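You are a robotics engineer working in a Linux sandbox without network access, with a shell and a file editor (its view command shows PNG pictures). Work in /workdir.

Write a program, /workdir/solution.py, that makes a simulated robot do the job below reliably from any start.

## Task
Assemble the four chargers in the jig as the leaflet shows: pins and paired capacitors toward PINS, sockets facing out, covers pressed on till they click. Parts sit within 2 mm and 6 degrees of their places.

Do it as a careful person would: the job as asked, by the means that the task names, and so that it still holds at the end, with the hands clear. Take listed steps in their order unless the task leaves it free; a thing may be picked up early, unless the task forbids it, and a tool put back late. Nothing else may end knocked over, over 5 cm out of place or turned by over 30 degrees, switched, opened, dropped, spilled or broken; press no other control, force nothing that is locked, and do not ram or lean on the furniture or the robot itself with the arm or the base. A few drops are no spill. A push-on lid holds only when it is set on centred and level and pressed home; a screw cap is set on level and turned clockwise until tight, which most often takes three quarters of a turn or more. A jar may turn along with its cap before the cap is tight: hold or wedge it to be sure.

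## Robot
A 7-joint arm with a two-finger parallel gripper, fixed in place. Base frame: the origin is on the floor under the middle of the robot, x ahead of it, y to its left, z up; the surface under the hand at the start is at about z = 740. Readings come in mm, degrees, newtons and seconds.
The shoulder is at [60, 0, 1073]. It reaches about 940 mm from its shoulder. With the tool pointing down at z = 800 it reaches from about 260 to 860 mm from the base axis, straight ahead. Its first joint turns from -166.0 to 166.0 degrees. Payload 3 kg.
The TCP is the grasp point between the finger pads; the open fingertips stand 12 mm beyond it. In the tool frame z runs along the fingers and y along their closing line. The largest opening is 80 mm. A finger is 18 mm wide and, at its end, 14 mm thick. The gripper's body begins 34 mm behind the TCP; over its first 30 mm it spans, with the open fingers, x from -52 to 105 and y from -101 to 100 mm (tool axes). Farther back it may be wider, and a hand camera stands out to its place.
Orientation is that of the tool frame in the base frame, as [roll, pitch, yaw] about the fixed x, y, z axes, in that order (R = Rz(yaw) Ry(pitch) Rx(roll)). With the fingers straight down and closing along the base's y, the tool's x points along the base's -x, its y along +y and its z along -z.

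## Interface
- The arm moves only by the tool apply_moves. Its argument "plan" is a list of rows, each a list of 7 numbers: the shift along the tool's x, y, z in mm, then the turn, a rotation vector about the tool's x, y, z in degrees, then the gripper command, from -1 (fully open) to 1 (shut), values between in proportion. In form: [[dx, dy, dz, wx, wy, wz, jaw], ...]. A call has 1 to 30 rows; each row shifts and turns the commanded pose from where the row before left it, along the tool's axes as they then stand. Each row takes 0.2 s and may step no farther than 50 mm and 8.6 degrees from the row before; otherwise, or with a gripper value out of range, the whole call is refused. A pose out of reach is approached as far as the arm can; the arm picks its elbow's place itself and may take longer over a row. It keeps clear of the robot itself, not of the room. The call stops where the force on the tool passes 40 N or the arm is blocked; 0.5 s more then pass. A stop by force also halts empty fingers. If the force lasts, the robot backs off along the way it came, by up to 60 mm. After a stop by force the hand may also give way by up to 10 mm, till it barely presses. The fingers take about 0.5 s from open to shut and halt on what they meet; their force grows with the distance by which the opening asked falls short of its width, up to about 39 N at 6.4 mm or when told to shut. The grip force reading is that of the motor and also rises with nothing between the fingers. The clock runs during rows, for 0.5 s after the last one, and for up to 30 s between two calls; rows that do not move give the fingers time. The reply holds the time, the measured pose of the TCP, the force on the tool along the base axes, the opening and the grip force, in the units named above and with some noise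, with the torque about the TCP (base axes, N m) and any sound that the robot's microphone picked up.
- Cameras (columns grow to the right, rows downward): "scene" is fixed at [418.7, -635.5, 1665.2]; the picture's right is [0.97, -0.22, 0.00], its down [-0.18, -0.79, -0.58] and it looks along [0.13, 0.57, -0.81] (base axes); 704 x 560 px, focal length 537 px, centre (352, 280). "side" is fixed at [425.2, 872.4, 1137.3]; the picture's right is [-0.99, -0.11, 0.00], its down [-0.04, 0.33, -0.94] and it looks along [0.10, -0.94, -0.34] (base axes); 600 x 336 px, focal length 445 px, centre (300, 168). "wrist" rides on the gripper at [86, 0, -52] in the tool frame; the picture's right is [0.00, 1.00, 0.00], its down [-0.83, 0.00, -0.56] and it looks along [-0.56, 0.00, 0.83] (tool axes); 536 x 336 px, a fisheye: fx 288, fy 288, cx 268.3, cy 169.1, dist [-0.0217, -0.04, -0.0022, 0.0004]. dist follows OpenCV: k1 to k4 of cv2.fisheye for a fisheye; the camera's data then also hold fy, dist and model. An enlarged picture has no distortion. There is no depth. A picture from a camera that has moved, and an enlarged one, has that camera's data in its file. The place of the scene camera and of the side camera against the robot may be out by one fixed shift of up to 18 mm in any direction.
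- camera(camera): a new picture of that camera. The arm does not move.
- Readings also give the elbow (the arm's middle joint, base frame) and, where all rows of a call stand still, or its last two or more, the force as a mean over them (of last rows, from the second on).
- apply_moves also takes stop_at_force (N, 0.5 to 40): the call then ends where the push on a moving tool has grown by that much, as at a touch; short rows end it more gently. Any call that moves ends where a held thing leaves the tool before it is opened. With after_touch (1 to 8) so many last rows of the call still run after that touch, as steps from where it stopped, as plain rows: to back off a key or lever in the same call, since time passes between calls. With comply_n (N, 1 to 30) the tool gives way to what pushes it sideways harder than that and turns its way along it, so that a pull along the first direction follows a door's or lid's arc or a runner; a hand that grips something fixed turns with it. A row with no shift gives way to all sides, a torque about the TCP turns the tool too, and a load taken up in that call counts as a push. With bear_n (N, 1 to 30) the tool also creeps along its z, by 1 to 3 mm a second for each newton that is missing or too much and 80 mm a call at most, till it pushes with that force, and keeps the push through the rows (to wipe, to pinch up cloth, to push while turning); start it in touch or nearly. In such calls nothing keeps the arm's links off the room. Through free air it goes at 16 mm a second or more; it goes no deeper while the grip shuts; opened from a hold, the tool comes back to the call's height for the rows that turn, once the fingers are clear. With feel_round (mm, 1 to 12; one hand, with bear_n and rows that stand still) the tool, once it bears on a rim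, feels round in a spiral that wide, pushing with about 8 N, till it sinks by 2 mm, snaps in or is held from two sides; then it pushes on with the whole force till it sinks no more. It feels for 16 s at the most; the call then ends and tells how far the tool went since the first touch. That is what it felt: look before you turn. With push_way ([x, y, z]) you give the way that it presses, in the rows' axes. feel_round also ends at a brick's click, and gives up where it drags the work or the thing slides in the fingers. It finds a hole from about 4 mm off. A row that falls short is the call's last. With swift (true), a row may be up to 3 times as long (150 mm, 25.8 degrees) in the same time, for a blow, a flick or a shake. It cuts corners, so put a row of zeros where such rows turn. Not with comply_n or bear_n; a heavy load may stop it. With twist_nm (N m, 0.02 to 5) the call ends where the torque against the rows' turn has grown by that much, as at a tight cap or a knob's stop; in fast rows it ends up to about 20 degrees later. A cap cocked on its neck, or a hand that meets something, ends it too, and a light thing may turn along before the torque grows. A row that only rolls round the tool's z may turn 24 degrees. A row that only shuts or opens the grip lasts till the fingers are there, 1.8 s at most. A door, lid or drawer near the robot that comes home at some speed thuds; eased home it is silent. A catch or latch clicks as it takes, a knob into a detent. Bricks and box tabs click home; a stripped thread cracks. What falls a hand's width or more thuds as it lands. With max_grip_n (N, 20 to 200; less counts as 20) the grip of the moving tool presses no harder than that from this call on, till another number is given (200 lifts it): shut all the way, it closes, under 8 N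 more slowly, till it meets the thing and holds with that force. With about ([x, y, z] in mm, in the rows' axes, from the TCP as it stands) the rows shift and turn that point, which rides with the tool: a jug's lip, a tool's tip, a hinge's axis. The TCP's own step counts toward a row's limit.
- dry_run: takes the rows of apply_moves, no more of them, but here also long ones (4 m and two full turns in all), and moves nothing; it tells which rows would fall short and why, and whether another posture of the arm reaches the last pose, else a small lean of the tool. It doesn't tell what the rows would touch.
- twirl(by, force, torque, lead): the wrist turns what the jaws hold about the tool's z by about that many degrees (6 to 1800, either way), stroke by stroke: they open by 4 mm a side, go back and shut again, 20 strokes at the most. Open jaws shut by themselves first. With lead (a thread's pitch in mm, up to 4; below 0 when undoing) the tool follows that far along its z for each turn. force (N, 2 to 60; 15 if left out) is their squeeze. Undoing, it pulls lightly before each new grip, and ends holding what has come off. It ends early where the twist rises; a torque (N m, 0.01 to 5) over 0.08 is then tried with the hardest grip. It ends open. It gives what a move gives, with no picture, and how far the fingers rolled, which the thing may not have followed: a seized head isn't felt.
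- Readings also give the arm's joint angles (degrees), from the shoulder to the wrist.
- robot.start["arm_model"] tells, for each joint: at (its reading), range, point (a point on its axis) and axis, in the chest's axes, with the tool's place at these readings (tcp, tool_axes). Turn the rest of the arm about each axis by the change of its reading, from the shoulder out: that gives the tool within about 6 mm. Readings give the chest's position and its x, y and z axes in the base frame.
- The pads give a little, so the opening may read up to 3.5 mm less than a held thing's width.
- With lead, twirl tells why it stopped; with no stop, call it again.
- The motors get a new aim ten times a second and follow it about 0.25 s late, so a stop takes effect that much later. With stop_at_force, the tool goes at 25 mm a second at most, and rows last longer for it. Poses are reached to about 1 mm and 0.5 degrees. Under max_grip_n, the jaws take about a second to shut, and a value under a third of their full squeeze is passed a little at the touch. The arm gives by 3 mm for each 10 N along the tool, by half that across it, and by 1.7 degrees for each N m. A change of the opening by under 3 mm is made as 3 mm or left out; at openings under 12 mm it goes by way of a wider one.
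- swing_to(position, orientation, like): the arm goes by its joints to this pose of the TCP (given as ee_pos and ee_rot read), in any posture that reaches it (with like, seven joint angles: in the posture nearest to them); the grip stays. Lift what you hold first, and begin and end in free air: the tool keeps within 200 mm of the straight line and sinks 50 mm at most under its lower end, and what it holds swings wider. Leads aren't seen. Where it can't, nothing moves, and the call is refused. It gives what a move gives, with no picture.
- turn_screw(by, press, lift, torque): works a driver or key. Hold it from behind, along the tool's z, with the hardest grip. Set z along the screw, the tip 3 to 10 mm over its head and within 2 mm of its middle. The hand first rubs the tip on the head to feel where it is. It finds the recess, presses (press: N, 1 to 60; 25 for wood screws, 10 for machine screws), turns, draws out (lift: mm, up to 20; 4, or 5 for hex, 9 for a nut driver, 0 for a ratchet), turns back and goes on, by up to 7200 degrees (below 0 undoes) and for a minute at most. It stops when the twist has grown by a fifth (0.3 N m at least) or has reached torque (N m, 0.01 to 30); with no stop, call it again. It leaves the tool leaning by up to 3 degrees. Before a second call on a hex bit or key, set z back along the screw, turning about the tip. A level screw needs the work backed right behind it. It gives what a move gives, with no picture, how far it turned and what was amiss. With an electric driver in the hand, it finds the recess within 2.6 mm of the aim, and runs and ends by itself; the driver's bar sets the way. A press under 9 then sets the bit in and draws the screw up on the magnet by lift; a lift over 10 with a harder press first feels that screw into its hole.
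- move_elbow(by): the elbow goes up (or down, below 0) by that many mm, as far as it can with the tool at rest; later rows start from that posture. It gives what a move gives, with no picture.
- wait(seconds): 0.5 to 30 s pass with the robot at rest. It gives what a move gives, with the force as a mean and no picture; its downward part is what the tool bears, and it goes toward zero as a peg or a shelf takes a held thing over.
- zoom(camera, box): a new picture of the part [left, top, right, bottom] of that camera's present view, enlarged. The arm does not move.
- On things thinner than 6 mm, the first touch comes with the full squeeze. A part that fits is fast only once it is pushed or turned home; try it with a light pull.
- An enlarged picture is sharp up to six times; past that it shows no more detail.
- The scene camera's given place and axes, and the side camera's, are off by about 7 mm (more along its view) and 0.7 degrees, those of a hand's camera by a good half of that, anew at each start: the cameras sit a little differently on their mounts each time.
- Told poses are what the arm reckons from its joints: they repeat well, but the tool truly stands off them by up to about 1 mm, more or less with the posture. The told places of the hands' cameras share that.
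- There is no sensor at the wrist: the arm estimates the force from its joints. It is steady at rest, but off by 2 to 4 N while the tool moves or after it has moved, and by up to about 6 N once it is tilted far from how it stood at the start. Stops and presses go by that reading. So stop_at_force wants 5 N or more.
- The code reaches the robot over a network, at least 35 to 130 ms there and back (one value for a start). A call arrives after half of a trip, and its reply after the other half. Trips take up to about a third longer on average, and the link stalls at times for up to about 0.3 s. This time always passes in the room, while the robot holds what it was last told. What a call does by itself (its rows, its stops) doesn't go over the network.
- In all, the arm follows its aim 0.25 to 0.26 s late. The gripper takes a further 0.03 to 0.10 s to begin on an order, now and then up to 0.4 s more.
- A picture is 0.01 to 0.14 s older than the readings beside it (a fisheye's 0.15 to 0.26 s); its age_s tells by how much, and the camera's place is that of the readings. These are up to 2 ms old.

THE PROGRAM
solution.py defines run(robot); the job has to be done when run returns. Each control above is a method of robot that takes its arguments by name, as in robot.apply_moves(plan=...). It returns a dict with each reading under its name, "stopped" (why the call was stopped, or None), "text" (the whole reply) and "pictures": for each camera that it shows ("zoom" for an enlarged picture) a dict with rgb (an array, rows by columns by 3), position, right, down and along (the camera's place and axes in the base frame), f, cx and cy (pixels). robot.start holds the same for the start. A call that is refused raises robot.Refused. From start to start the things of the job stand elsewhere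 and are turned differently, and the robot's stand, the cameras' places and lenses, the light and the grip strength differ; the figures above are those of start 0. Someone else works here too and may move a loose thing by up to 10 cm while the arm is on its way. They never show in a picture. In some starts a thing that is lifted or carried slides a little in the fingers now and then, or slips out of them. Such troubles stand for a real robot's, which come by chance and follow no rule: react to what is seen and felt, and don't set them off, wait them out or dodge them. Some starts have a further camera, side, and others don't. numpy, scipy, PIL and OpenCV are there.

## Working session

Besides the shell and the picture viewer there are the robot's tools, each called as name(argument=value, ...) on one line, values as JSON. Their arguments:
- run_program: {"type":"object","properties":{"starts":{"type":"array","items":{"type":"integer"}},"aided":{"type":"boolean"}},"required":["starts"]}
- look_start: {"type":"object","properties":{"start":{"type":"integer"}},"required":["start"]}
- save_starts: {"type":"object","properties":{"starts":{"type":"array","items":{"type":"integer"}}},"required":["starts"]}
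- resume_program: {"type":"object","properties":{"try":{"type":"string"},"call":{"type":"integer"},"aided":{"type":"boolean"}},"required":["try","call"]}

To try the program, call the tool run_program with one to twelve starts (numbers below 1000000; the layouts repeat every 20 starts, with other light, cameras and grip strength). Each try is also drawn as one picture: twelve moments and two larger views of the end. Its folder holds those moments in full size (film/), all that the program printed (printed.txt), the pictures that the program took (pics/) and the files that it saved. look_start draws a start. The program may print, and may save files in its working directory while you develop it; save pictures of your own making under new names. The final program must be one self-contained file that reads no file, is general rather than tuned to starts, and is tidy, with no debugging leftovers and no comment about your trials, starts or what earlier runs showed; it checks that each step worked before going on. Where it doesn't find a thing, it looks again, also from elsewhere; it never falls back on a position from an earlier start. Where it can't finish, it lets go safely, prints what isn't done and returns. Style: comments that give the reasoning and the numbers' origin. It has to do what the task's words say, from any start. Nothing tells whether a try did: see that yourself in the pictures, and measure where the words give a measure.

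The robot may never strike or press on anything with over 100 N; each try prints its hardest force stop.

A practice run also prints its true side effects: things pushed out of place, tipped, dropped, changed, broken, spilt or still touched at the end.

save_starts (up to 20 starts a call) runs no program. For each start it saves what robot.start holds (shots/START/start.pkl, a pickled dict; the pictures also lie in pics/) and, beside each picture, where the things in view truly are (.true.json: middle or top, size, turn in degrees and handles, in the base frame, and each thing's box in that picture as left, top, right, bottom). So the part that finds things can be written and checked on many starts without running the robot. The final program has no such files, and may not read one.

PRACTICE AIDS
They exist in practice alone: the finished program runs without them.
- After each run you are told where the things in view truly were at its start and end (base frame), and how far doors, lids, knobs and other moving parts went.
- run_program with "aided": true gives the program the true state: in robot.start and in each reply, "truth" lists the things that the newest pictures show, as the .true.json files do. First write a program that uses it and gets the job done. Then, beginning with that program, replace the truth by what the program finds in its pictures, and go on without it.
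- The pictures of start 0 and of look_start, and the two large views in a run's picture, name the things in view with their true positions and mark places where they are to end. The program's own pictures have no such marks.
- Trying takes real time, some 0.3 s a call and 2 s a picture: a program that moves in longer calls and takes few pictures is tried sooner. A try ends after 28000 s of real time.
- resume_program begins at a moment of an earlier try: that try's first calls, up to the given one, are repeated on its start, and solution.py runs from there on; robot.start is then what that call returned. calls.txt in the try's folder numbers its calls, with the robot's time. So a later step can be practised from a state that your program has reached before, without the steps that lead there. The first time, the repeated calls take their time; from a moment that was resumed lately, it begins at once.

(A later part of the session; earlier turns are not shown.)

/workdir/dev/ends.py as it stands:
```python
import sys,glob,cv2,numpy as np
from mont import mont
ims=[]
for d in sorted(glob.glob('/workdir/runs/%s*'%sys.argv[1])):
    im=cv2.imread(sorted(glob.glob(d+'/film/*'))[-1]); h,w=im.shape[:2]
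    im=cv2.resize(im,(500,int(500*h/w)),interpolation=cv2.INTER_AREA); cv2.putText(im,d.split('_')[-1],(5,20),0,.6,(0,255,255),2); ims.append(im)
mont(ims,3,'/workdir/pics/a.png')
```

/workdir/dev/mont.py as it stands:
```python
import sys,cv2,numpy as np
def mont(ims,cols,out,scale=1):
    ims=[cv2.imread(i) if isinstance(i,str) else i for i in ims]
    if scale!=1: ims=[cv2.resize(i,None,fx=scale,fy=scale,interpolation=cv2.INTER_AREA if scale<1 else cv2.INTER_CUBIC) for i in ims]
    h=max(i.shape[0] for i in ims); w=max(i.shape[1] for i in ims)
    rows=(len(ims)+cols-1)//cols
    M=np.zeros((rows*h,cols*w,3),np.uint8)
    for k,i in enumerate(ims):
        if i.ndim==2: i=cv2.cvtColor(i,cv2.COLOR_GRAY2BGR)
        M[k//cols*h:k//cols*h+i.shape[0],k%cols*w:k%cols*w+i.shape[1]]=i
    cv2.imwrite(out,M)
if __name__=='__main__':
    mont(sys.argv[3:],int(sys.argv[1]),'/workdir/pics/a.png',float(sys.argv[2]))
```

View /workdir/pics/a.png

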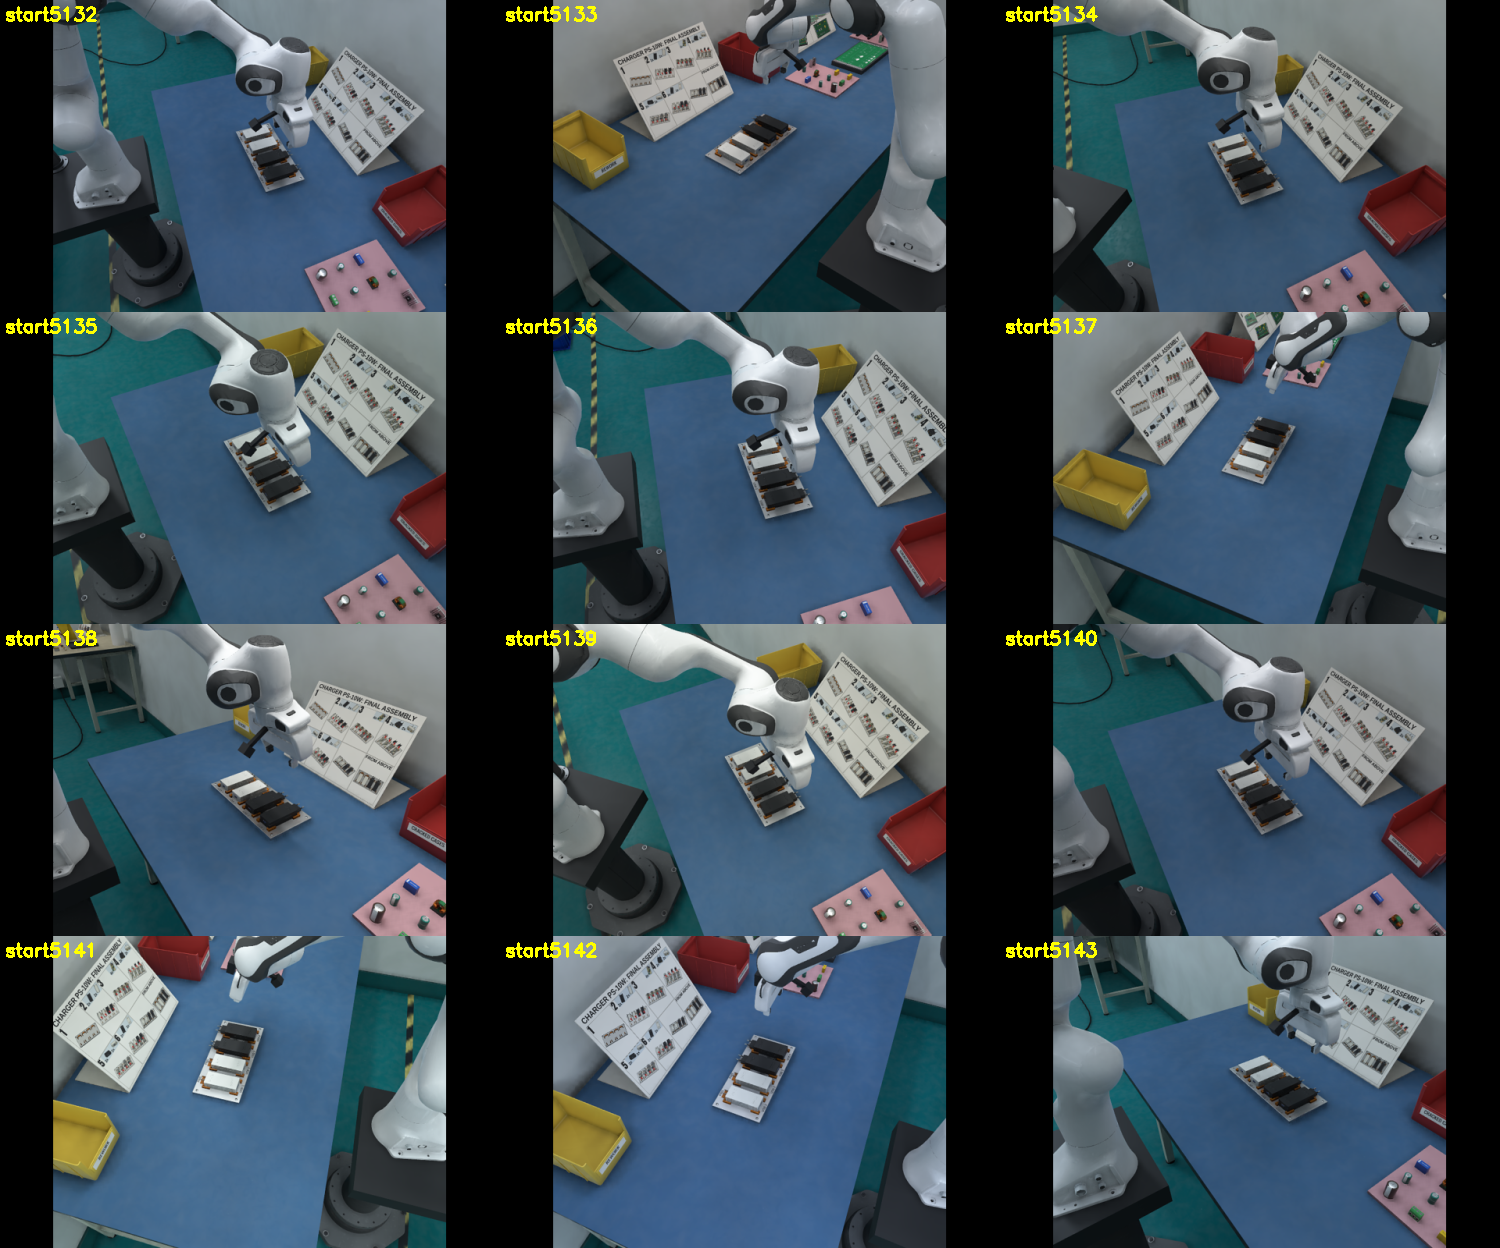

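run_program(starts=[70104,70105,70106,70107,70108,70109,70110,70111,70119,70114,70112,70103])

```text
start 70104: the program ran to its end; ended at 961 s after 551 calls; force stops 0; side effects: none; picture: runs/048_start70104/film.png
truly, at the start (base frame, mm): white lower shell middle [402.0, 39.0, 747.0], turned 172.0 degrees; charger board middle [550.0, 172.0, 749.0], turned -93.0 degrees; flat pin block middle [801.0, -293.0, 749.0], turned 90.0 degrees; white socket block middle [416.0, -117.0, 749.0], turned 42.0 degrees; white lower shell middle [559.0, 336.0, 747.0], turned -59.0 degrees; charger board middle [637.0, -552.0, 749.0], turned 78.0 degrees; flat pin block middle [748.0, -304.0, 749.0], turned 95.0 degrees; white socket block middle [740.0, -150.0, 749.0], turned 67.0 degrees; black lower shell middle [603.0, 46.0, 747.0], turned -99.0 degrees; charger board middle [719.0, 191.0, 749.0], turned -87.0 degrees; round pin block middle [769.0, 73.0, 749.0], turned -92.0 degrees; black socket block middle [850.0, 135.0, 749.0], turned -69.0 degrees; black lower shell middle [799.0, -48.0, 747.0], turned 29.0 degrees; charger board middle [745.0, -543.0, 749.0], turned 0.0 degrees; round pin block middle [747.0, -224.0, 749.0], turned 68.0 degrees; black socket block middle [703.0, -67.0, 749.0], turned -51.0 degrees
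truly, at the end (base frame, mm): white lower shell middle [601.0, -134.0, 757.0], turned 90.0 degrees; charger board middle [601.0, -133.0, 761.0], turned -90.0 degrees; flat pin block middle [654.0, -134.0, 762.0], turned -90.0 degrees; white socket block middle [555.0, -134.0, 762.0], turned 90.0 degrees; white lower shell middle [601.0, -62.0, 757.0], turned 90.0 degrees; charger board middle [601.0, -207.0, 761.0], turned -90.0 degrees; flat pin block middle [654.0, -62.0, 762.0], turned -90.0 degrees; white socket block middle [555.0, -63.0, 762.0], turned 90.0 degrees; black lower shell middle [601.0, -206.0, 757.0], turned -90.0 degrees; charger board middle [600.0, -62.0, 761.0], turned -90.0 degrees; round pin block middle [665.0, -206.0, 762.0], turned -90.0 degrees; black socket block middle [555.0, -278.0, 762.0], turned 90.0 degrees; black lower shell middle [600.0, -278.0, 757.0], turned 90.0 degrees; charger board middle [600.0, -278.0, 761.0], turned -90.0 degrees; round pin block middle [664.0, -278.0, 762.0], turned -90.0 degrees; black socket block middle [555.0, -206.0, 762.0], turned 90.0 degrees
Nest 1: assembled.
Nest 2: assembled.
Nest 3: assembled.
Nest 4: assembled.

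start 70105: the program ran to its end; ended at 892 s after 548 calls; force stops 0; side effects: none; picture: runs/048_start70105/film.png
truly, at the start (base frame, mm): white lower shell middle [450.0, 338.0, 747.0], turned -106.0 degrees; charger board middle [593.0, 232.0, 749.0], turned -60.0 degrees; flat pin block middle [491.0, 69.0, 749.0], turned -137.0 degrees; white socket block middle [784.0, -254.0, 749.0], turned -139.0 degrees; white lower shell middle [698.0, 394.0, 747.0], turned 88.0 degrees; charger board middle [454.0, -376.0, 749.0], turned -54.0 degrees; flat pin block middle [757.0, 25.0, 749.0], turned 130.0 degrees; white socket block middle [700.0, -48.0, 749.0], turned 108.0 degrees; black lower shell middle [774.0, 108.0, 747.0], turned -108.0 degrees; charger board middle [484.0, 251.0, 749.0], turned 92.0 degrees; round pin block middle [865.0, 265.0, 749.0], turned -172.0 degrees; black socket block middle [496.0, -138.0, 749.0], turned 138.0 degrees; black lower shell middle [721.0, 267.0, 747.0], turned -71.0 degrees; charger board middle [658.0, -392.0, 749.0], turned -93.0 degrees; round pin block middle [809.0, -57.0, 749.0], turned -3.0 degrees; black socket block middle [697.0, -241.0, 749.0], turned 74.0 degrees
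truly, at the end (base frame, mm): white lower shell middle [600.0, 17.0, 757.0], turned -90.0 degrees; charger board middle [600.0, 17.0, 761.0], turned -90.0 degrees; flat pin block middle [654.0, 17.0, 762.0], turned -90.0 degrees; white socket block middle [554.0, 88.0, 762.0], turned 90.0 degrees; white lower shell middle [600.0, 88.0, 757.0], turned -90.0 degrees; charger board middle [601.0, -127.0, 761.0], turned -90.0 degrees; flat pin block middle [653.0, 88.0, 762.0], turned -90.0 degrees; white socket block middle [555.0, 17.0, 762.0], turned 90.0 degrees; black lower shell middle [600.0, -56.0, 757.0], turned -90.0 degrees; charger board middle [601.0, -57.0, 761.0], turned -90.0 degrees; round pin block middle [665.0, -127.0, 762.0], turned -90.0 degrees; black socket block middle [555.0, -127.0, 762.0], turned 90.0 degrees; black lower shell middle [601.0, -127.0, 757.0], turned -90.0 degrees; charger board middle [599.0, 87.0, 761.0], turned -90.0 degrees; round pin block middle [664.0, -56.0, 762.0], turned -90.0 degrees; black socket block middle [555.0, -56.0, 762.0], turned 90.0 degrees
Nest 1: assembled.
Nest 2: assembled.
Nest 3: assembled.
Nest 4: assembled.

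start 70106: the program ran to its end; ended at 898 s after 545 calls; force stops 0; side effects: none; picture: runs/048_start70106/film.png
truly, at the start (base frame, mm): white lower shell middle [509.0, 148.0, 747.0], turned 141.0 degrees; charger board middle [592.0, 350.0, 749.0], turned 4.0 degrees; flat pin block middle [635.0, 124.0, 749.0], turned -114.0 degrees; white socket block middle [824.0, 42.0, 749.0], turned -87.0 degrees; white lower shell middle [440.0, 260.0, 747.0], turned -78.0 degrees; charger board middle [701.0, -440.0, 749.0], turned 38.0 degrees; flat pin block middle [827.0, -145.0, 749.0], turned 91.0 degrees; white socket block middle [736.0, 33.0, 749.0], turned 64.0 degrees; black lower shell middle [740.0, 131.0, 747.0], turned -122.0 degrees; charger board middle [720.0, 264.0, 749.0], turned 164.0 degrees; round pin block middle [741.0, 394.0, 749.0], turned 44.0 degrees; black socket block middle [502.0, 65.0, 749.0], turned -8.0 degrees; black lower shell middle [577.0, 249.0, 747.0], turned -95.0 degrees; charger board middle [823.0, -255.0, 749.0], turned 16.0 degrees; round pin block middle [768.0, -139.0, 749.0], turned -19.0 degrees; black socket block middle [480.0, -116.0, 749.0], turned -13.0 degrees
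truly, at the end (base frame, mm): white lower shell middle [600.0, -34.0, 757.0], turned 90.0 degrees; charger board middle [600.0, -34.0, 761.0], turned -91.0 degrees; flat pin block middle [654.0, 37.0, 762.0], turned -90.0 degrees; white socket block middle [554.0, -33.0, 762.0], turned 89.0 degrees; white lower shell middle [600.0, 38.0, 757.0], turned 90.0 degrees; charger board middle [600.0, -106.0, 761.0], turned -90.0 degrees; flat pin block middle [653.0, -34.0, 762.0], turned -90.0 degrees; white socket block middle [555.0, 37.0, 762.0], turned 90.0 degrees; black lower shell middle [600.0, -106.0, 757.0], turned -90.0 degrees; charger board middle [600.0, 37.0, 761.0], turned -90.0 degrees; round pin block middle [664.0, -178.0, 762.0], turned -90.0 degrees; black socket block middle [554.0, -178.0, 762.0], turned 90.0 degrees; black lower shell middle [600.0, -178.0, 757.0], turned -90.0 degrees; charger board middle [600.0, -178.0, 761.0], turned -90.0 degrees; round pin block middle [665.0, -106.0, 762.0], turned -90.0 degrees; black socket block middle [555.0, -106.0, 762.0], turned 90.0 degrees
Nest 1: assembled.
Nest 2: assembled.
Nest 3: assembled.
Nest 4: assembled.

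start 70107: the program ran to its end; ended at 954 s after 571 calls; force stops 0; side effects: none; picture: runs/048_start70107/film.png
truly, at the start (base frame, mm): white lower shell middle [277.0, 433.0, 747.0], turned 176.0 degrees; charger board middle [145.0, 493.0, 749.0], turned 90.0 degrees; flat pin block middle [544.0, 650.0, 749.0], turned -53.0 degrees; white socket block middle [365.0, 551.0, 749.0], turned 55.0 degrees; white lower shell middle [308.0, 669.0, 747.0], turned -27.0 degrees; charger board middle [712.0, 91.0, 749.0], turned 118.0 degrees; flat pin block middle [530.0, 554.0, 749.0], turned 128.0 degrees; white socket block middle [366.0, 384.0, 749.0], turned -179.0 degrees; black lower shell middle [636.0, 530.0, 747.0], turned 41.0 degrees; charger board middle [455.0, 681.0, 749.0], turned 154.0 degrees; round pin block middle [579.0, 600.0, 749.0], turned -46.0 degrees; black socket block middle [539.0, 718.0, 749.0], turned -59.0 degrees; black lower shell middle [142.0, 718.0, 747.0], turned 156.0 degrees; charger board middle [857.0, 209.0, 749.0], turned -49.0 degrees; round pin block middle [691.0, 430.0, 749.0], turned -4.0 degrees; black socket block middle [798.0, 264.0, 749.0], turned -21.0 degrees
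truly, at the end (base frame, mm): white lower shell middle [484.0, 436.0, 757.0], turned 135.0 degrees; charger board middle [535.0, 384.0, 761.0], turned -45.0 degrees; flat pin block middle [522.0, 474.0, 762.0], turned -45.0 degrees; white socket block middle [400.0, 455.0, 762.0], turned 135.0 degrees; white lower shell middle [433.0, 487.0, 757.0], turned -45.0 degrees; charger board middle [432.0, 487.0, 761.0], turned -45.0 degrees; flat pin block middle [470.0, 525.0, 762.0], turned -45.0 degrees; white socket block middle [451.0, 404.0, 762.0], turned 135.0 degrees; black lower shell middle [586.0, 334.0, 757.0], turned -45.0 degrees; charger board middle [484.0, 436.0, 761.0], turned -45.0 degrees; round pin block middle [580.0, 430.0, 762.0], turned -45.0 degrees; black socket block middle [554.0, 301.0, 762.0], turned 135.0 degrees; black lower shell middle [535.0, 385.0, 757.0], turned 135.0 degrees; charger board middle [586.0, 333.0, 761.0], turned -45.0 degrees; round pin block middle [632.0, 379.0, 762.0], turned -45.0 degrees; black socket block middle [503.0, 352.0, 762.0], turned 135.0 degrees
Setback: the white shell is not where it was.
Nest 1: assembled.
Nest 2: assembled.
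Nest 3: assembled.
Nest 4: assembled.

start 70108: the program ran to its end; ended at 965 s after 565 calls; force stops 0; side effects: none; picture: runs/048_start70108/film.png
truly, at the start (base frame, mm): white lower shell middle [481.0, 34.0, 747.0], turned 155.0 degrees; charger board middle [586.0, 328.0, 749.0], turned -50.0 degrees; flat pin block middle [818.0, -146.0, 749.0], turned -82.0 degrees; white socket block middle [717.0, -99.0, 749.0], turned 69.0 degrees; white lower shell middle [614.0, 147.0, 747.0], turned 30.0 degrees; charger board middle [455.0, -480.0, 749.0], turned -93.0 degrees; flat pin block middle [800.0, -25.0, 749.0], turned -30.0 degrees; white socket block middle [798.0, -224.0, 749.0], turned 59.0 degrees; black lower shell middle [726.0, 76.0, 747.0], turned -4.0 degrees; charger board middle [727.0, 209.0, 749.0], turned -13.0 degrees; round pin block middle [870.0, 168.0, 749.0], turned 56.0 degrees; black socket block middle [822.0, 70.0, 749.0], turned -105.0 degrees; black lower shell middle [722.0, 365.0, 747.0], turned -95.0 degrees; charger board middle [673.0, -504.0, 749.0], turned 101.0 degrees; round pin block middle [739.0, -168.0, 749.0], turned 88.0 degrees; black socket block middle [824.0, -326.0, 749.0], turned 22.0 degrees
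truly, at the end (base frame, mm): white lower shell middle [601.0, -84.0, 757.0], turned 90.0 degrees; charger board middle [601.0, -84.0, 761.0], turned -90.0 degrees; flat pin block middle [654.0, -84.0, 762.0], turned -90.0 degrees; white socket block middle [555.0, -12.0, 762.0], turned 90.0 degrees; white lower shell middle [600.0, -12.0, 757.0], turned -90.0 degrees; charger board middle [600.0, -12.0, 761.0], turned -90.0 degrees; flat pin block middle [654.0, -12.0, 762.0], turned -90.0 degrees; white socket block middle [555.0, -84.0, 762.0], turned 90.0 degrees; black lower shell middle [601.0, -228.0, 757.0], turned -90.0 degrees; charger board middle [601.0, -156.0, 761.0], turned -90.0 degrees; round pin block middle [664.0, -228.0, 762.0], turned -90.0 degrees; black socket block middle [555.0, -156.0, 762.0], turned 90.0 degrees; black lower shell middle [600.0, -156.0, 757.0], turned -90.0 degrees; charger board middle [600.0, -228.0, 761.0], turned -90.0 degrees; round pin block middle [665.0, -156.0, 762.0], turned -90.0 degrees; black socket block middle [555.0, -228.0, 762.0], turned 90.0 degrees
Nest 1: assembled.
Nest 2: assembled.
Nest 3: assembled.
Nest 4: assembled.

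start 70109: the program ran to its end; ended at 997 s after 602 calls; force stops 0; side effects: none; picture: runs/048_start70109/film.png
truly, at the start (base frame, mm): white lower shell middle [498.0, 140.0, 747.0], turned -91.0 degrees; charger board middle [463.0, 324.0, 749.0], turned 142.0 degrees; flat pin block middle [483.0, 6.0, 749.0], turned -17.0 degrees; white socket block middle [504.0, -243.0, 749.0], turned -77.0 degrees; white lower shell middle [549.0, 235.0, 747.0], turned -94.0 degrees; charger board middle [440.0, -423.0, 749.0], turned 67.0 degrees; flat pin block middle [620.0, -282.0, 749.0], turned 99.0 degrees; white socket block middle [736.0, -167.0, 749.0], turned 172.0 degrees; black lower shell middle [619.0, 148.0, 747.0], turned -90.0 degrees; charger board middle [642.0, 365.0, 749.0], turned 146.0 degrees; round pin block middle [475.0, -85.0, 749.0], turned -53.0 degrees; black socket block middle [886.0, 172.0, 749.0], turned -10.0 degrees; black lower shell middle [765.0, 170.0, 747.0], turned 101.0 degrees; charger board middle [724.0, -444.0, 749.0], turned 133.0 degrees; round pin block middle [786.0, -31.0, 749.0], turned -41.0 degrees; black socket block middle [822.0, 58.0, 749.0], turned 57.0 degrees
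truly, at the end (base frame, mm): white lower shell middle [600.0, -33.0, 757.0], turned -90.0 degrees; charger board middle [601.0, -105.0, 761.0], turned -90.0 degrees; flat pin block middle [654.0, -33.0, 762.0], turned -90.0 degrees; white socket block middle [555.0, -33.0, 762.0], turned 90.0 degrees; white lower shell middle [600.0, 39.0, 757.0], turned 90.0 degrees; charger board middle [600.0, 39.0, 761.0], turned -90.0 degrees; flat pin block middle [654.0, 39.0, 762.0], turned -90.0 degrees; white socket block middle [555.0, 39.0, 762.0], turned 91.0 degrees; black lower shell middle [600.0, -178.0, 757.0], turned -90.0 degrees; charger board middle [600.0, -34.0, 761.0], turned -90.0 degrees; round pin block middle [665.0, -177.0, 762.0], turned -90.0 degrees; black socket block middle [554.0, -178.0, 762.0], turned 90.0 degrees; black lower shell middle [600.0, -106.0, 757.0], turned 90.0 degrees; charger board middle [600.0, -178.0, 761.0], turned -90.0 degrees; round pin block middle [664.0, -105.0, 762.0], turned -90.0 degrees; black socket block middle [555.0, -106.0, 762.0], turned 91.0 degrees
Nest 1: assembled.
Nest 2: assembled.
Nest 3: assembled.
Nest 4: assembled.

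start 70110: the program ran to its end; ended at 873 s after 547 calls; force stops 0; side effects: none; picture: runs/048_start70110/film.png
truly, at the start (base frame, mm): white lower shell middle [392.0, 137.0, 747.0], turned 136.0 degrees; charger board middle [709.0, 347.0, 749.0], turned -94.0 degrees; flat pin block middle [781.0, 7.0, 749.0], turned -68.0 degrees; white socket block middle [818.0, -128.0, 749.0], turned 58.0 degrees; white lower shell middle [586.0, 289.0, 747.0], turned 30.0 degrees; charger board middle [444.0, -316.0, 749.0], turned 146.0 degrees; flat pin block middle [491.0, -14.0, 749.0], turned -164.0 degrees; white socket block middle [697.0, 58.0, 749.0], turned -107.0 degrees; black lower shell middle [752.0, 179.0, 747.0], turned 90.0 degrees; charger board middle [668.0, 421.0, 749.0], turned 73.0 degrees; round pin block middle [764.0, 90.0, 749.0], turned 162.0 degrees; black socket block middle [886.0, 247.0, 749.0], turned 83.0 degrees; black lower shell middle [769.0, 261.0, 747.0], turned -79.0 degrees; charger board middle [749.0, -398.0, 749.0], turned -116.0 degrees; round pin block middle [457.0, -88.0, 749.0], turned 13.0 degrees; black socket block middle [721.0, -2.0, 749.0], turned 176.0 degrees
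truly, at the end (base frame, mm): white lower shell middle [600.0, 16.0, 757.0], turned 90.0 degrees; charger board middle [600.0, 88.0, 761.0], turned -90.0 degrees; flat pin block middle [654.0, 88.0, 762.0], turned -90.0 degrees; white socket block middle [555.0, 16.0, 762.0], turned 90.0 degrees; white lower shell middle [600.0, 88.0, 757.0], turned 90.0 degrees; charger board middle [600.0, -129.0, 761.0], turned -90.0 degrees; flat pin block middle [654.0, 16.0, 762.0], turned -90.0 degrees; white socket block middle [555.0, 88.0, 762.0], turned 90.0 degrees; black lower shell middle [600.0, -56.0, 757.0], turned 90.0 degrees; charger board middle [600.0, 16.0, 761.0], turned -90.0 degrees; round pin block middle [664.0, -56.0, 762.0], turned -90.0 degrees; black socket block middle [555.0, -129.0, 762.0], turned 90.0 degrees; black lower shell middle [600.0, -128.0, 757.0], turned -90.0 degrees; charger board middle [601.0, -56.0, 761.0], turned -90.0 degrees; round pin block middle [665.0, -129.0, 762.0], turned -90.0 degrees; black socket block middle [555.0, -56.0, 762.0], turned 90.0 degrees
Nest 1: assembled.
Nest 2: assembled.
Nest 3: assembled.
Nest 4: assembled.

start 70111: the program ran to its end; ended at 1196 s after 641 calls; force stops 0; side effects: none; picture: runs/048_start70111/film.png
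truly, at the start (base frame, mm): white lower shell middle [596.0, -336.0, 747.0], turned -121.0 degrees; charger board middle [701.0, -117.0, 749.0], turned 9.0 degrees; flat pin block middle [585.0, -517.0, 749.0], turned -87.0 degrees; white socket block middle [517.0, -216.0, 749.0], turned 148.0 degrees; white lower shell middle [607.0, -78.0, 747.0], turned -36.0 degrees; charger board middle [51.0, -617.0, 749.0], turned -132.0 degrees; flat pin block middle [344.0, -376.0, 749.0], turned 136.0 degrees; white socket block middle [394.0, -632.0, 749.0], turned 71.0 degrees; black lower shell middle [708.0, -450.0, 747.0], turned -48.0 degrees; charger board middle [783.0, -251.0, 749.0], turned -39.0 degrees; round pin block middle [491.0, -655.0, 749.0], turned 128.0 degrees; black socket block middle [308.0, -413.0, 749.0], turned -22.0 degrees; black lower shell middle [695.0, -310.0, 747.0], turned -125.0 degrees; charger board middle [234.0, -754.0, 749.0], turned 0.0 degrees; round pin block middle [562.0, -606.0, 749.0], turned -103.0 degrees; black socket block middle [384.0, -264.0, 749.0], turned -158.0 degrees
truly, at the end (base frame, mm): white lower shell middle [436.0, -413.0, 757.0], turned -135.0 degrees; charger board middle [436.0, -413.0, 761.0], turned -135.0 degrees; flat pin block middle [524.0, -401.0, 762.0], turned -134.0 degrees; white socket block middle [404.0, -381.0, 762.0], turned 45.0 degrees; white lower shell middle [486.0, -363.0, 757.0], turned -135.0 degrees; charger board middle [486.0, -363.0, 761.0], turned -135.0 degrees; flat pin block middle [475.0, -451.0, 762.0], turned -135.0 degrees; white socket block middle [454.0, -330.0, 762.0], turned 45.0 degrees; black lower shell middle [334.0, -515.0, 757.0], turned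 -135.0 degrees; charger board middle [334.0, -515.0, 761.0], turned -135.0 degrees; round pin block middle [379.0, -561.0, 762.0], turned -135.0 degrees; black socket block middle [302.0, -483.0, 762.0], turned 45.0 degrees; black lower shell middle [385.0, -465.0, 757.0], turned -135.0 degrees; charger board middle [385.0, -465.0, 761.0], turned -135.0 degrees; round pin block middle [430.0, -510.0, 762.0], turned -135.0 degrees; black socket block middle [353.0, -432.0, 762.0], turned 45.0 degrees
Setback: the white cover is not where it was.
Nest 1: assembled.
Nest 2: assembled.
Nest 3: assembled.
Nest 4: assembled.

start 70119: the program ran to its end; ended at 1554 s after 785 calls; force stops 0; side effects: none; picture: runs/048_start70119/film.png
truly, at the start (base frame, mm): white lower shell middle [421.0, 664.0, 747.0], turned 131.0 degrees; charger board middle [219.0, 567.0, 749.0], turned -49.0 degrees; flat pin block middle [628.0, 617.0, 749.0], turned -67.0 degrees; white socket block middle [562.0, 691.0, 749.0], turned -29.0 degrees; white lower shell middle [283.0, 520.0, 747.0], turned -29.0 degrees; charger board middle [734.0, 7.0, 749.0], turned -58.0 degrees; flat pin block middle [784.0, 277.0, 749.0], turned 113.0 degrees; white socket block middle [331.0, 456.0, 749.0], turned 134.0 degrees; black lower shell middle [202.0, 699.0, 747.0], turned 84.0 degrees; charger board middle [331.0, 790.0, 749.0], turned -76.0 degrees; round pin block middle [529.0, 612.0, 749.0], turned 130.0 degrees; black socket block middle [681.0, 481.0, 749.0], turned 32.0 degrees; black lower shell middle [320.0, 377.0, 747.0], turned -137.0 degrees; charger board middle [806.0, 149.0, 749.0], turned 177.0 degrees; round pin block middle [601.0,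 553.0, 749.0], turned -36.0 degrees; black socket block middle [429.0, 233.0, 749.0], turned -144.0 degrees
truly, at the end (base frame, mm): white lower shell middle [468.0, 452.0, 757.0], turned -45.0 degrees; charger board middle [468.0, 452.0, 761.0], turned -45.0 degrees; flat pin block middle [557.0, 439.0, 762.0], turned -45.0 degrees; white socket block middle [487.0, 368.0, 762.0], turned 135.0 degrees; white lower shell middle [519.0, 401.0, 757.0], turned -45.0 degrees; charger board middle [519.0, 401.0, 761.0], turned -45.0 degrees; flat pin block middle [506.0, 489.0, 762.0], turned -45.0 degrees; white socket block middle [436.0, 419.0, 762.0], turned 135.0 degrees; black lower shell middle [571.0, 349.0, 757.0], turned 135.0 degrees; charger board middle [621.0, 298.0, 761.0], turned -45.0 degrees; round pin block middle [666.0, 343.0, 762.0], turned -45.0 degrees; black socket block middle [538.0, 317.0, 762.0], turned 135.0 degrees; black lower shell middle [621.0, 298.0, 757.0], turned 135.0 degrees; charger board middle [571.0, 349.0, 761.0], turned -45.0 degrees; round pin block middle [616.0, 395.0, 762.0], turned -45.0 degrees; black socket block middle [589.0, 266.0, 762.0], turned 134.0 degrees
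Setback: the white shell is not where it was.
Setback: the black cover could not be gripped where it lay.
Setback: the black cover could not be gripped where it lay.
Nest 1: assembled.
Nest 2: assembled.
Nest 3: assembled.
Nest 4: assembled.

start 70114: the program ran to its end; ended at 876 s after 549 calls; force stops 0; side effects: none; picture: runs/048_start70114/film.png
truly, at the start (base frame, mm): white lower shell middle [310.0, 596.0, 747.0], turned -42.0 degrees; charger board middle [122.0, 513.0, 749.0], turned -51.0 degrees; flat pin block middle [639.0, 458.0, 749.0], turned -166.0 degrees; white socket block middle [410.0, 350.0, 749.0], turned -5.0 degrees; white lower shell middle [242.0, 846.0, 747.0], turned 129.0 degrees; charger board middle [637.0, 75.0, 749.0], turned 86.0 degrees; flat pin block middle [552.0, 546.0, 749.0], turned 129.0 degrees; white socket block middle [606.0, 563.0, 749.0], turned 124.0 degrees; black lower shell middle [415.0, 677.0, 747.0], turned -43.0 degrees; charger board middle [232.0, 681.0, 749.0], turned -156.0 degrees; round pin block middle [744.0, 472.0, 749.0], turned 22.0 degrees; black socket block middle [460.0, 615.0, 749.0], turned 132.0 degrees; black lower shell middle [333.0, 766.0, 747.0], turned -44.0 degrees; charger board middle [811.0, 230.0, 749.0], turned 123.0 degrees; round pin block middle [531.0, 672.0, 749.0], turned -1.0 degrees; black socket block middle [331.0, 361.0, 749.0], turned -94.0 degrees
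truly, at the end (base frame, mm): white lower shell middle [397.0, 522.0, 757.0], turned 135.0 degrees; charger board middle [500.0, 420.0, 761.0], turned -45.0 degrees; flat pin block middle [487.0, 509.0, 762.0], turned -45.0 degrees; white socket block middle [416.0, 439.0, 762.0], turned 135.0 degrees; white lower shell middle [449.0, 471.0, 757.0], turned -45.0 degrees; charger board middle [397.0, 522.0, 761.0], turned -45.0 degrees; flat pin block middle [435.0, 560.0, 762.0], turned -45.0 degrees; white socket block middle [365.0, 491.0, 762.0], turned 135.0 degrees; black lower shell middle [500.0, 420.0, 757.0], turned -45.0 degrees; charger board middle [449.0, 471.0, 761.0], turned -45.0 degrees; round pin block middle [596.0, 415.0, 762.0], turned -45.0 degrees; black socket block middle [468.0, 387.0, 762.0], turned 135.0 degrees; black lower shell middle [550.0, 370.0, 757.0], turned -45.0 degrees; charger board middle [550.0, 370.0, 761.0], turned -45.0 degrees; round pin block middle [545.0, 465.0, 762.0], turned -45.0 degrees; black socket block middle [518.0, 338.0, 762.0], turned 135.0 degrees
Nest 1: assembled.
Nest 2: assembled.
Nest 3: assembled.
Nest 4: assembled.

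start 70112: the program ran to its end; ended at 925 s after 549 calls; force stops 0; side effects: none; picture: runs/048_start70112/film.png
truly, at the start (base frame, mm): white lower shell middle [542.0, 186.0, 747.0], turned -70.0 degrees; charger board middle [419.0, 331.0, 749.0], turned 35.0 degrees; flat pin block middle [848.0, -345.0, 749.0], turned 105.0 degrees; white socket block middle [492.0, -182.0, 749.0], turned -92.0 degrees; white lower shell middle [424.0, -59.0, 747.0], turned -29.0 degrees; charger board middle [582.0, -448.0, 749.0], turned -88.0 degrees; flat pin block middle [753.0, -37.0, 749.0], turned -84.0 degrees; white socket block middle [732.0, -115.0, 749.0], turned 153.0 degrees; black lower shell middle [754.0, 158.0, 747.0], turned -81.0 degrees; charger board middle [671.0, 243.0, 749.0], turned -1.0 degrees; round pin block middle [814.0, -51.0, 749.0], turned -151.0 degrees; black socket block middle [776.0, -225.0, 749.0], turned 50.0 degrees; black lower shell middle [671.0, 365.0, 747.0], turned 124.0 degrees; charger board middle [733.0, -385.0, 749.0], turned -86.0 degrees; round pin block middle [800.0, -149.0, 749.0], turned 177.0 degrees; black socket block middle [765.0, 91.0, 749.0], turned -18.0 degrees
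truly, at the end (base frame, mm): white lower shell middle [600.0, 38.0, 757.0], turned 90.0 degrees; charger board middle [600.0, -179.0, 761.0], turned -90.0 degrees; flat pin block middle [654.0, -34.0, 762.0], turned -90.0 degrees; white socket block middle [554.0, -34.0, 762.0], turned 90.0 degrees; white lower shell middle [600.0, -34.0, 757.0], turned -90.0 degrees; charger board middle [600.0, 38.0, 761.0], turned -90.0 degrees; flat pin block middle [654.0, 38.0, 762.0], turned -90.0 degrees; white socket block middle [555.0, 37.0, 762.0], turned 90.0 degrees; black lower shell middle [600.0, -106.0, 757.0], turned -90.0 degrees; charger board middle [600.0, -105.0, 761.0], turned -90.0 degrees; round pin block middle [664.0, -105.0, 762.0], turned -90.0 degrees; black socket block middle [555.0, -105.0, 762.0], turned 90.0 degrees; black lower shell middle [600.0, -178.0, 757.0], turned 90.0 degrees; charger board middle [600.0, -33.0, 761.0], turned -90.0 degrees; round pin block middle [663.0, -178.0, 762.0], turned -90.0 degrees; black socket block middle [554.0, -179.0, 762.0], turned 90.0 degrees
Setback: the white socket block is not where it was.
Nest 1: assembled.
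Nest 2: assembled.
Nest 3: assembled.
Nest 4: assembled.

start 70103: the program ran to its end; ended at 928 s after 551 calls; force stops 0; side effects: none; picture: runs/048_start70103/film.png
truly, at the start (base frame, mm): white lower shell middle [451.0, 182.0, 747.0], turned 95.0 degrees; charger board middle [477.0, 455.0, 749.0], turned -62.0 degrees; flat pin block middle [845.0, -252.0, 749.0], turned 53.0 degrees; white socket block middle [806.0, 174.0, 749.0], turned -66.0 degrees; white lower shell middle [416.0, 313.0, 747.0], turned 91.0 degrees; charger board middle [595.0, -326.0, 749.0], turned 87.0 degrees; flat pin block middle [815.0, -84.0, 749.0], turned -139.0 degrees; white socket block middle [484.0, 97.0, 749.0], turned 175.0 degrees; black lower shell middle [613.0, 300.0, 747.0], turned -20.0 degrees; charger board middle [696.0, 490.0, 749.0], turned 109.0 degrees; round pin block middle [770.0, 92.0, 749.0], turned -89.0 degrees; black socket block middle [754.0, 191.0, 749.0], turned -172.0 degrees; black lower shell middle [744.0, 279.0, 747.0], turned 79.0 degrees; charger board middle [589.0, -259.0, 749.0], turned 73.0 degrees; round pin block middle [787.0, 15.0, 749.0], turned 39.0 degrees; black socket block middle [718.0, 14.0, 749.0], turned -65.0 degrees
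truly, at the end (base frame, mm): white lower shell middle [600.0, 139.0, 757.0], turned -90.0 degrees; charger board middle [600.0, 66.0, 761.0], turned -90.0 degrees; flat pin block middle [654.0, 67.0, 762.0], turned -90.0 degrees; white socket block middle [555.0, 138.0, 762.0], turned 90.0 degrees; white lower shell middle [600.0, 67.0, 757.0], turned 90.0 degrees; charger board middle [600.0, 138.0, 761.0], turned -90.0 degrees; flat pin block middle [654.0, 139.0, 762.0], turned -90.0 degrees; white socket block middle [555.0, 66.0, 762.0], turned 90.0 degrees; black lower shell middle [600.0, -77.0, 757.0], turned -90.0 degrees; charger board middle [600.0, -77.0, 761.0], turned -90.0 degrees; round pin block middle [664.0, -5.0, 762.0], turned -90.0 degrees; black socket block middle [554.0, -77.0, 762.0], turned 90.0 degrees; black lower shell middle [600.0, -5.0, 757.0], turned 90.0 degrees; charger board middle [600.0, -5.0, 761.0], turned -90.0 degrees; round pin block middle [664.0, -77.0, 762.0], turned -90.0 degrees; black socket block middle [555.0, -6.0, 762.0], turned 90.0 degrees
Setback: the board is not where it was.
Nest 1: assembled.
Nest 2: assembled.
Nest 3: assembled.
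Nest 4: assembled.
```

```bash
cd /workdir/dev; python3 ends.py 048; md5sum ../solution.py ../runs/047_start5132/solution.py ../runs/048_start70119/solution.py; cat ../runs/04[78]_*/printed.txt | sort | uniq -c | cut -c1-150; echo slips; grep -c 'left the tool' ../runs/04[78]_*/printed.txt | grep -v ':0'; echo moved; grep -l 'not where it was' ../runs/04[78]_*/printed.txt | wc -l
```

```text
bc4da424b108603e82feecd5335ae00f  ../solution.py
bc4da424b108603e82feecd5335ae00f  ../runs/047_start5132/solution.py
bc4da424b108603e82feecd5335ae00f  ../runs/048_start70119/solution.py
     24 Nest 1: assembled.
     24 Nest 2: assembled.
     24 Nest 3: assembled.
     24 Nest 4: assembled.
      1 Setback: the arm was stopped: stopped in row 10: the held thing left the tool; the commanded pose is now the measured one.
      1 Setback: the arm was stopped: stopped in row 14: the held thing left the tool; the commanded pose is now the measured one.
      1 Setback: the arm was stopped: stopped in row 17: the held thing left the tool; the commanded pose is now the measured one.
      1 Setback: the arm was stopped: stopped in row 27: the held thing left the tool; the commanded pose is now the measured one.
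      1 Setback: the arm was stopped: stopped in row 2: the held thing left the tool; the commanded pose is now the measured one.
      1 Setback: the arm was stopped: stopped in row 3: the held thing left the tool; the commanded pose is now the measured one.
      1 Setback: the arm was stopped: stopped in row 5: the held thing left the tool; the commanded pose is now the measured one.
      1 Setback: the arm was stopped: stopped in row 6: the held thing left the tool; the commanded pose is now the measured one.
      3 Setback: the black cover could not be gripped where it lay.
      1 Setback: the black shell is not where it was.
      2 Setback: the board is not where it was.
      1 Setback: the flat pin block is not where it was.
      1 Setback: the round pin block is not where it was.
      1 Setback: the white cover is not where it was.
      4 Setback: the white shell is not where it was.
      1 Setback: the white socket block is not where it was.
slips
../runs/047_start5133/printed.txt:2
../runs/047_start5138/printed.txt:1
../runs/047_start5139/printed.txt:4
../runs/047_start5143/printed.txt:1
moved
11
```

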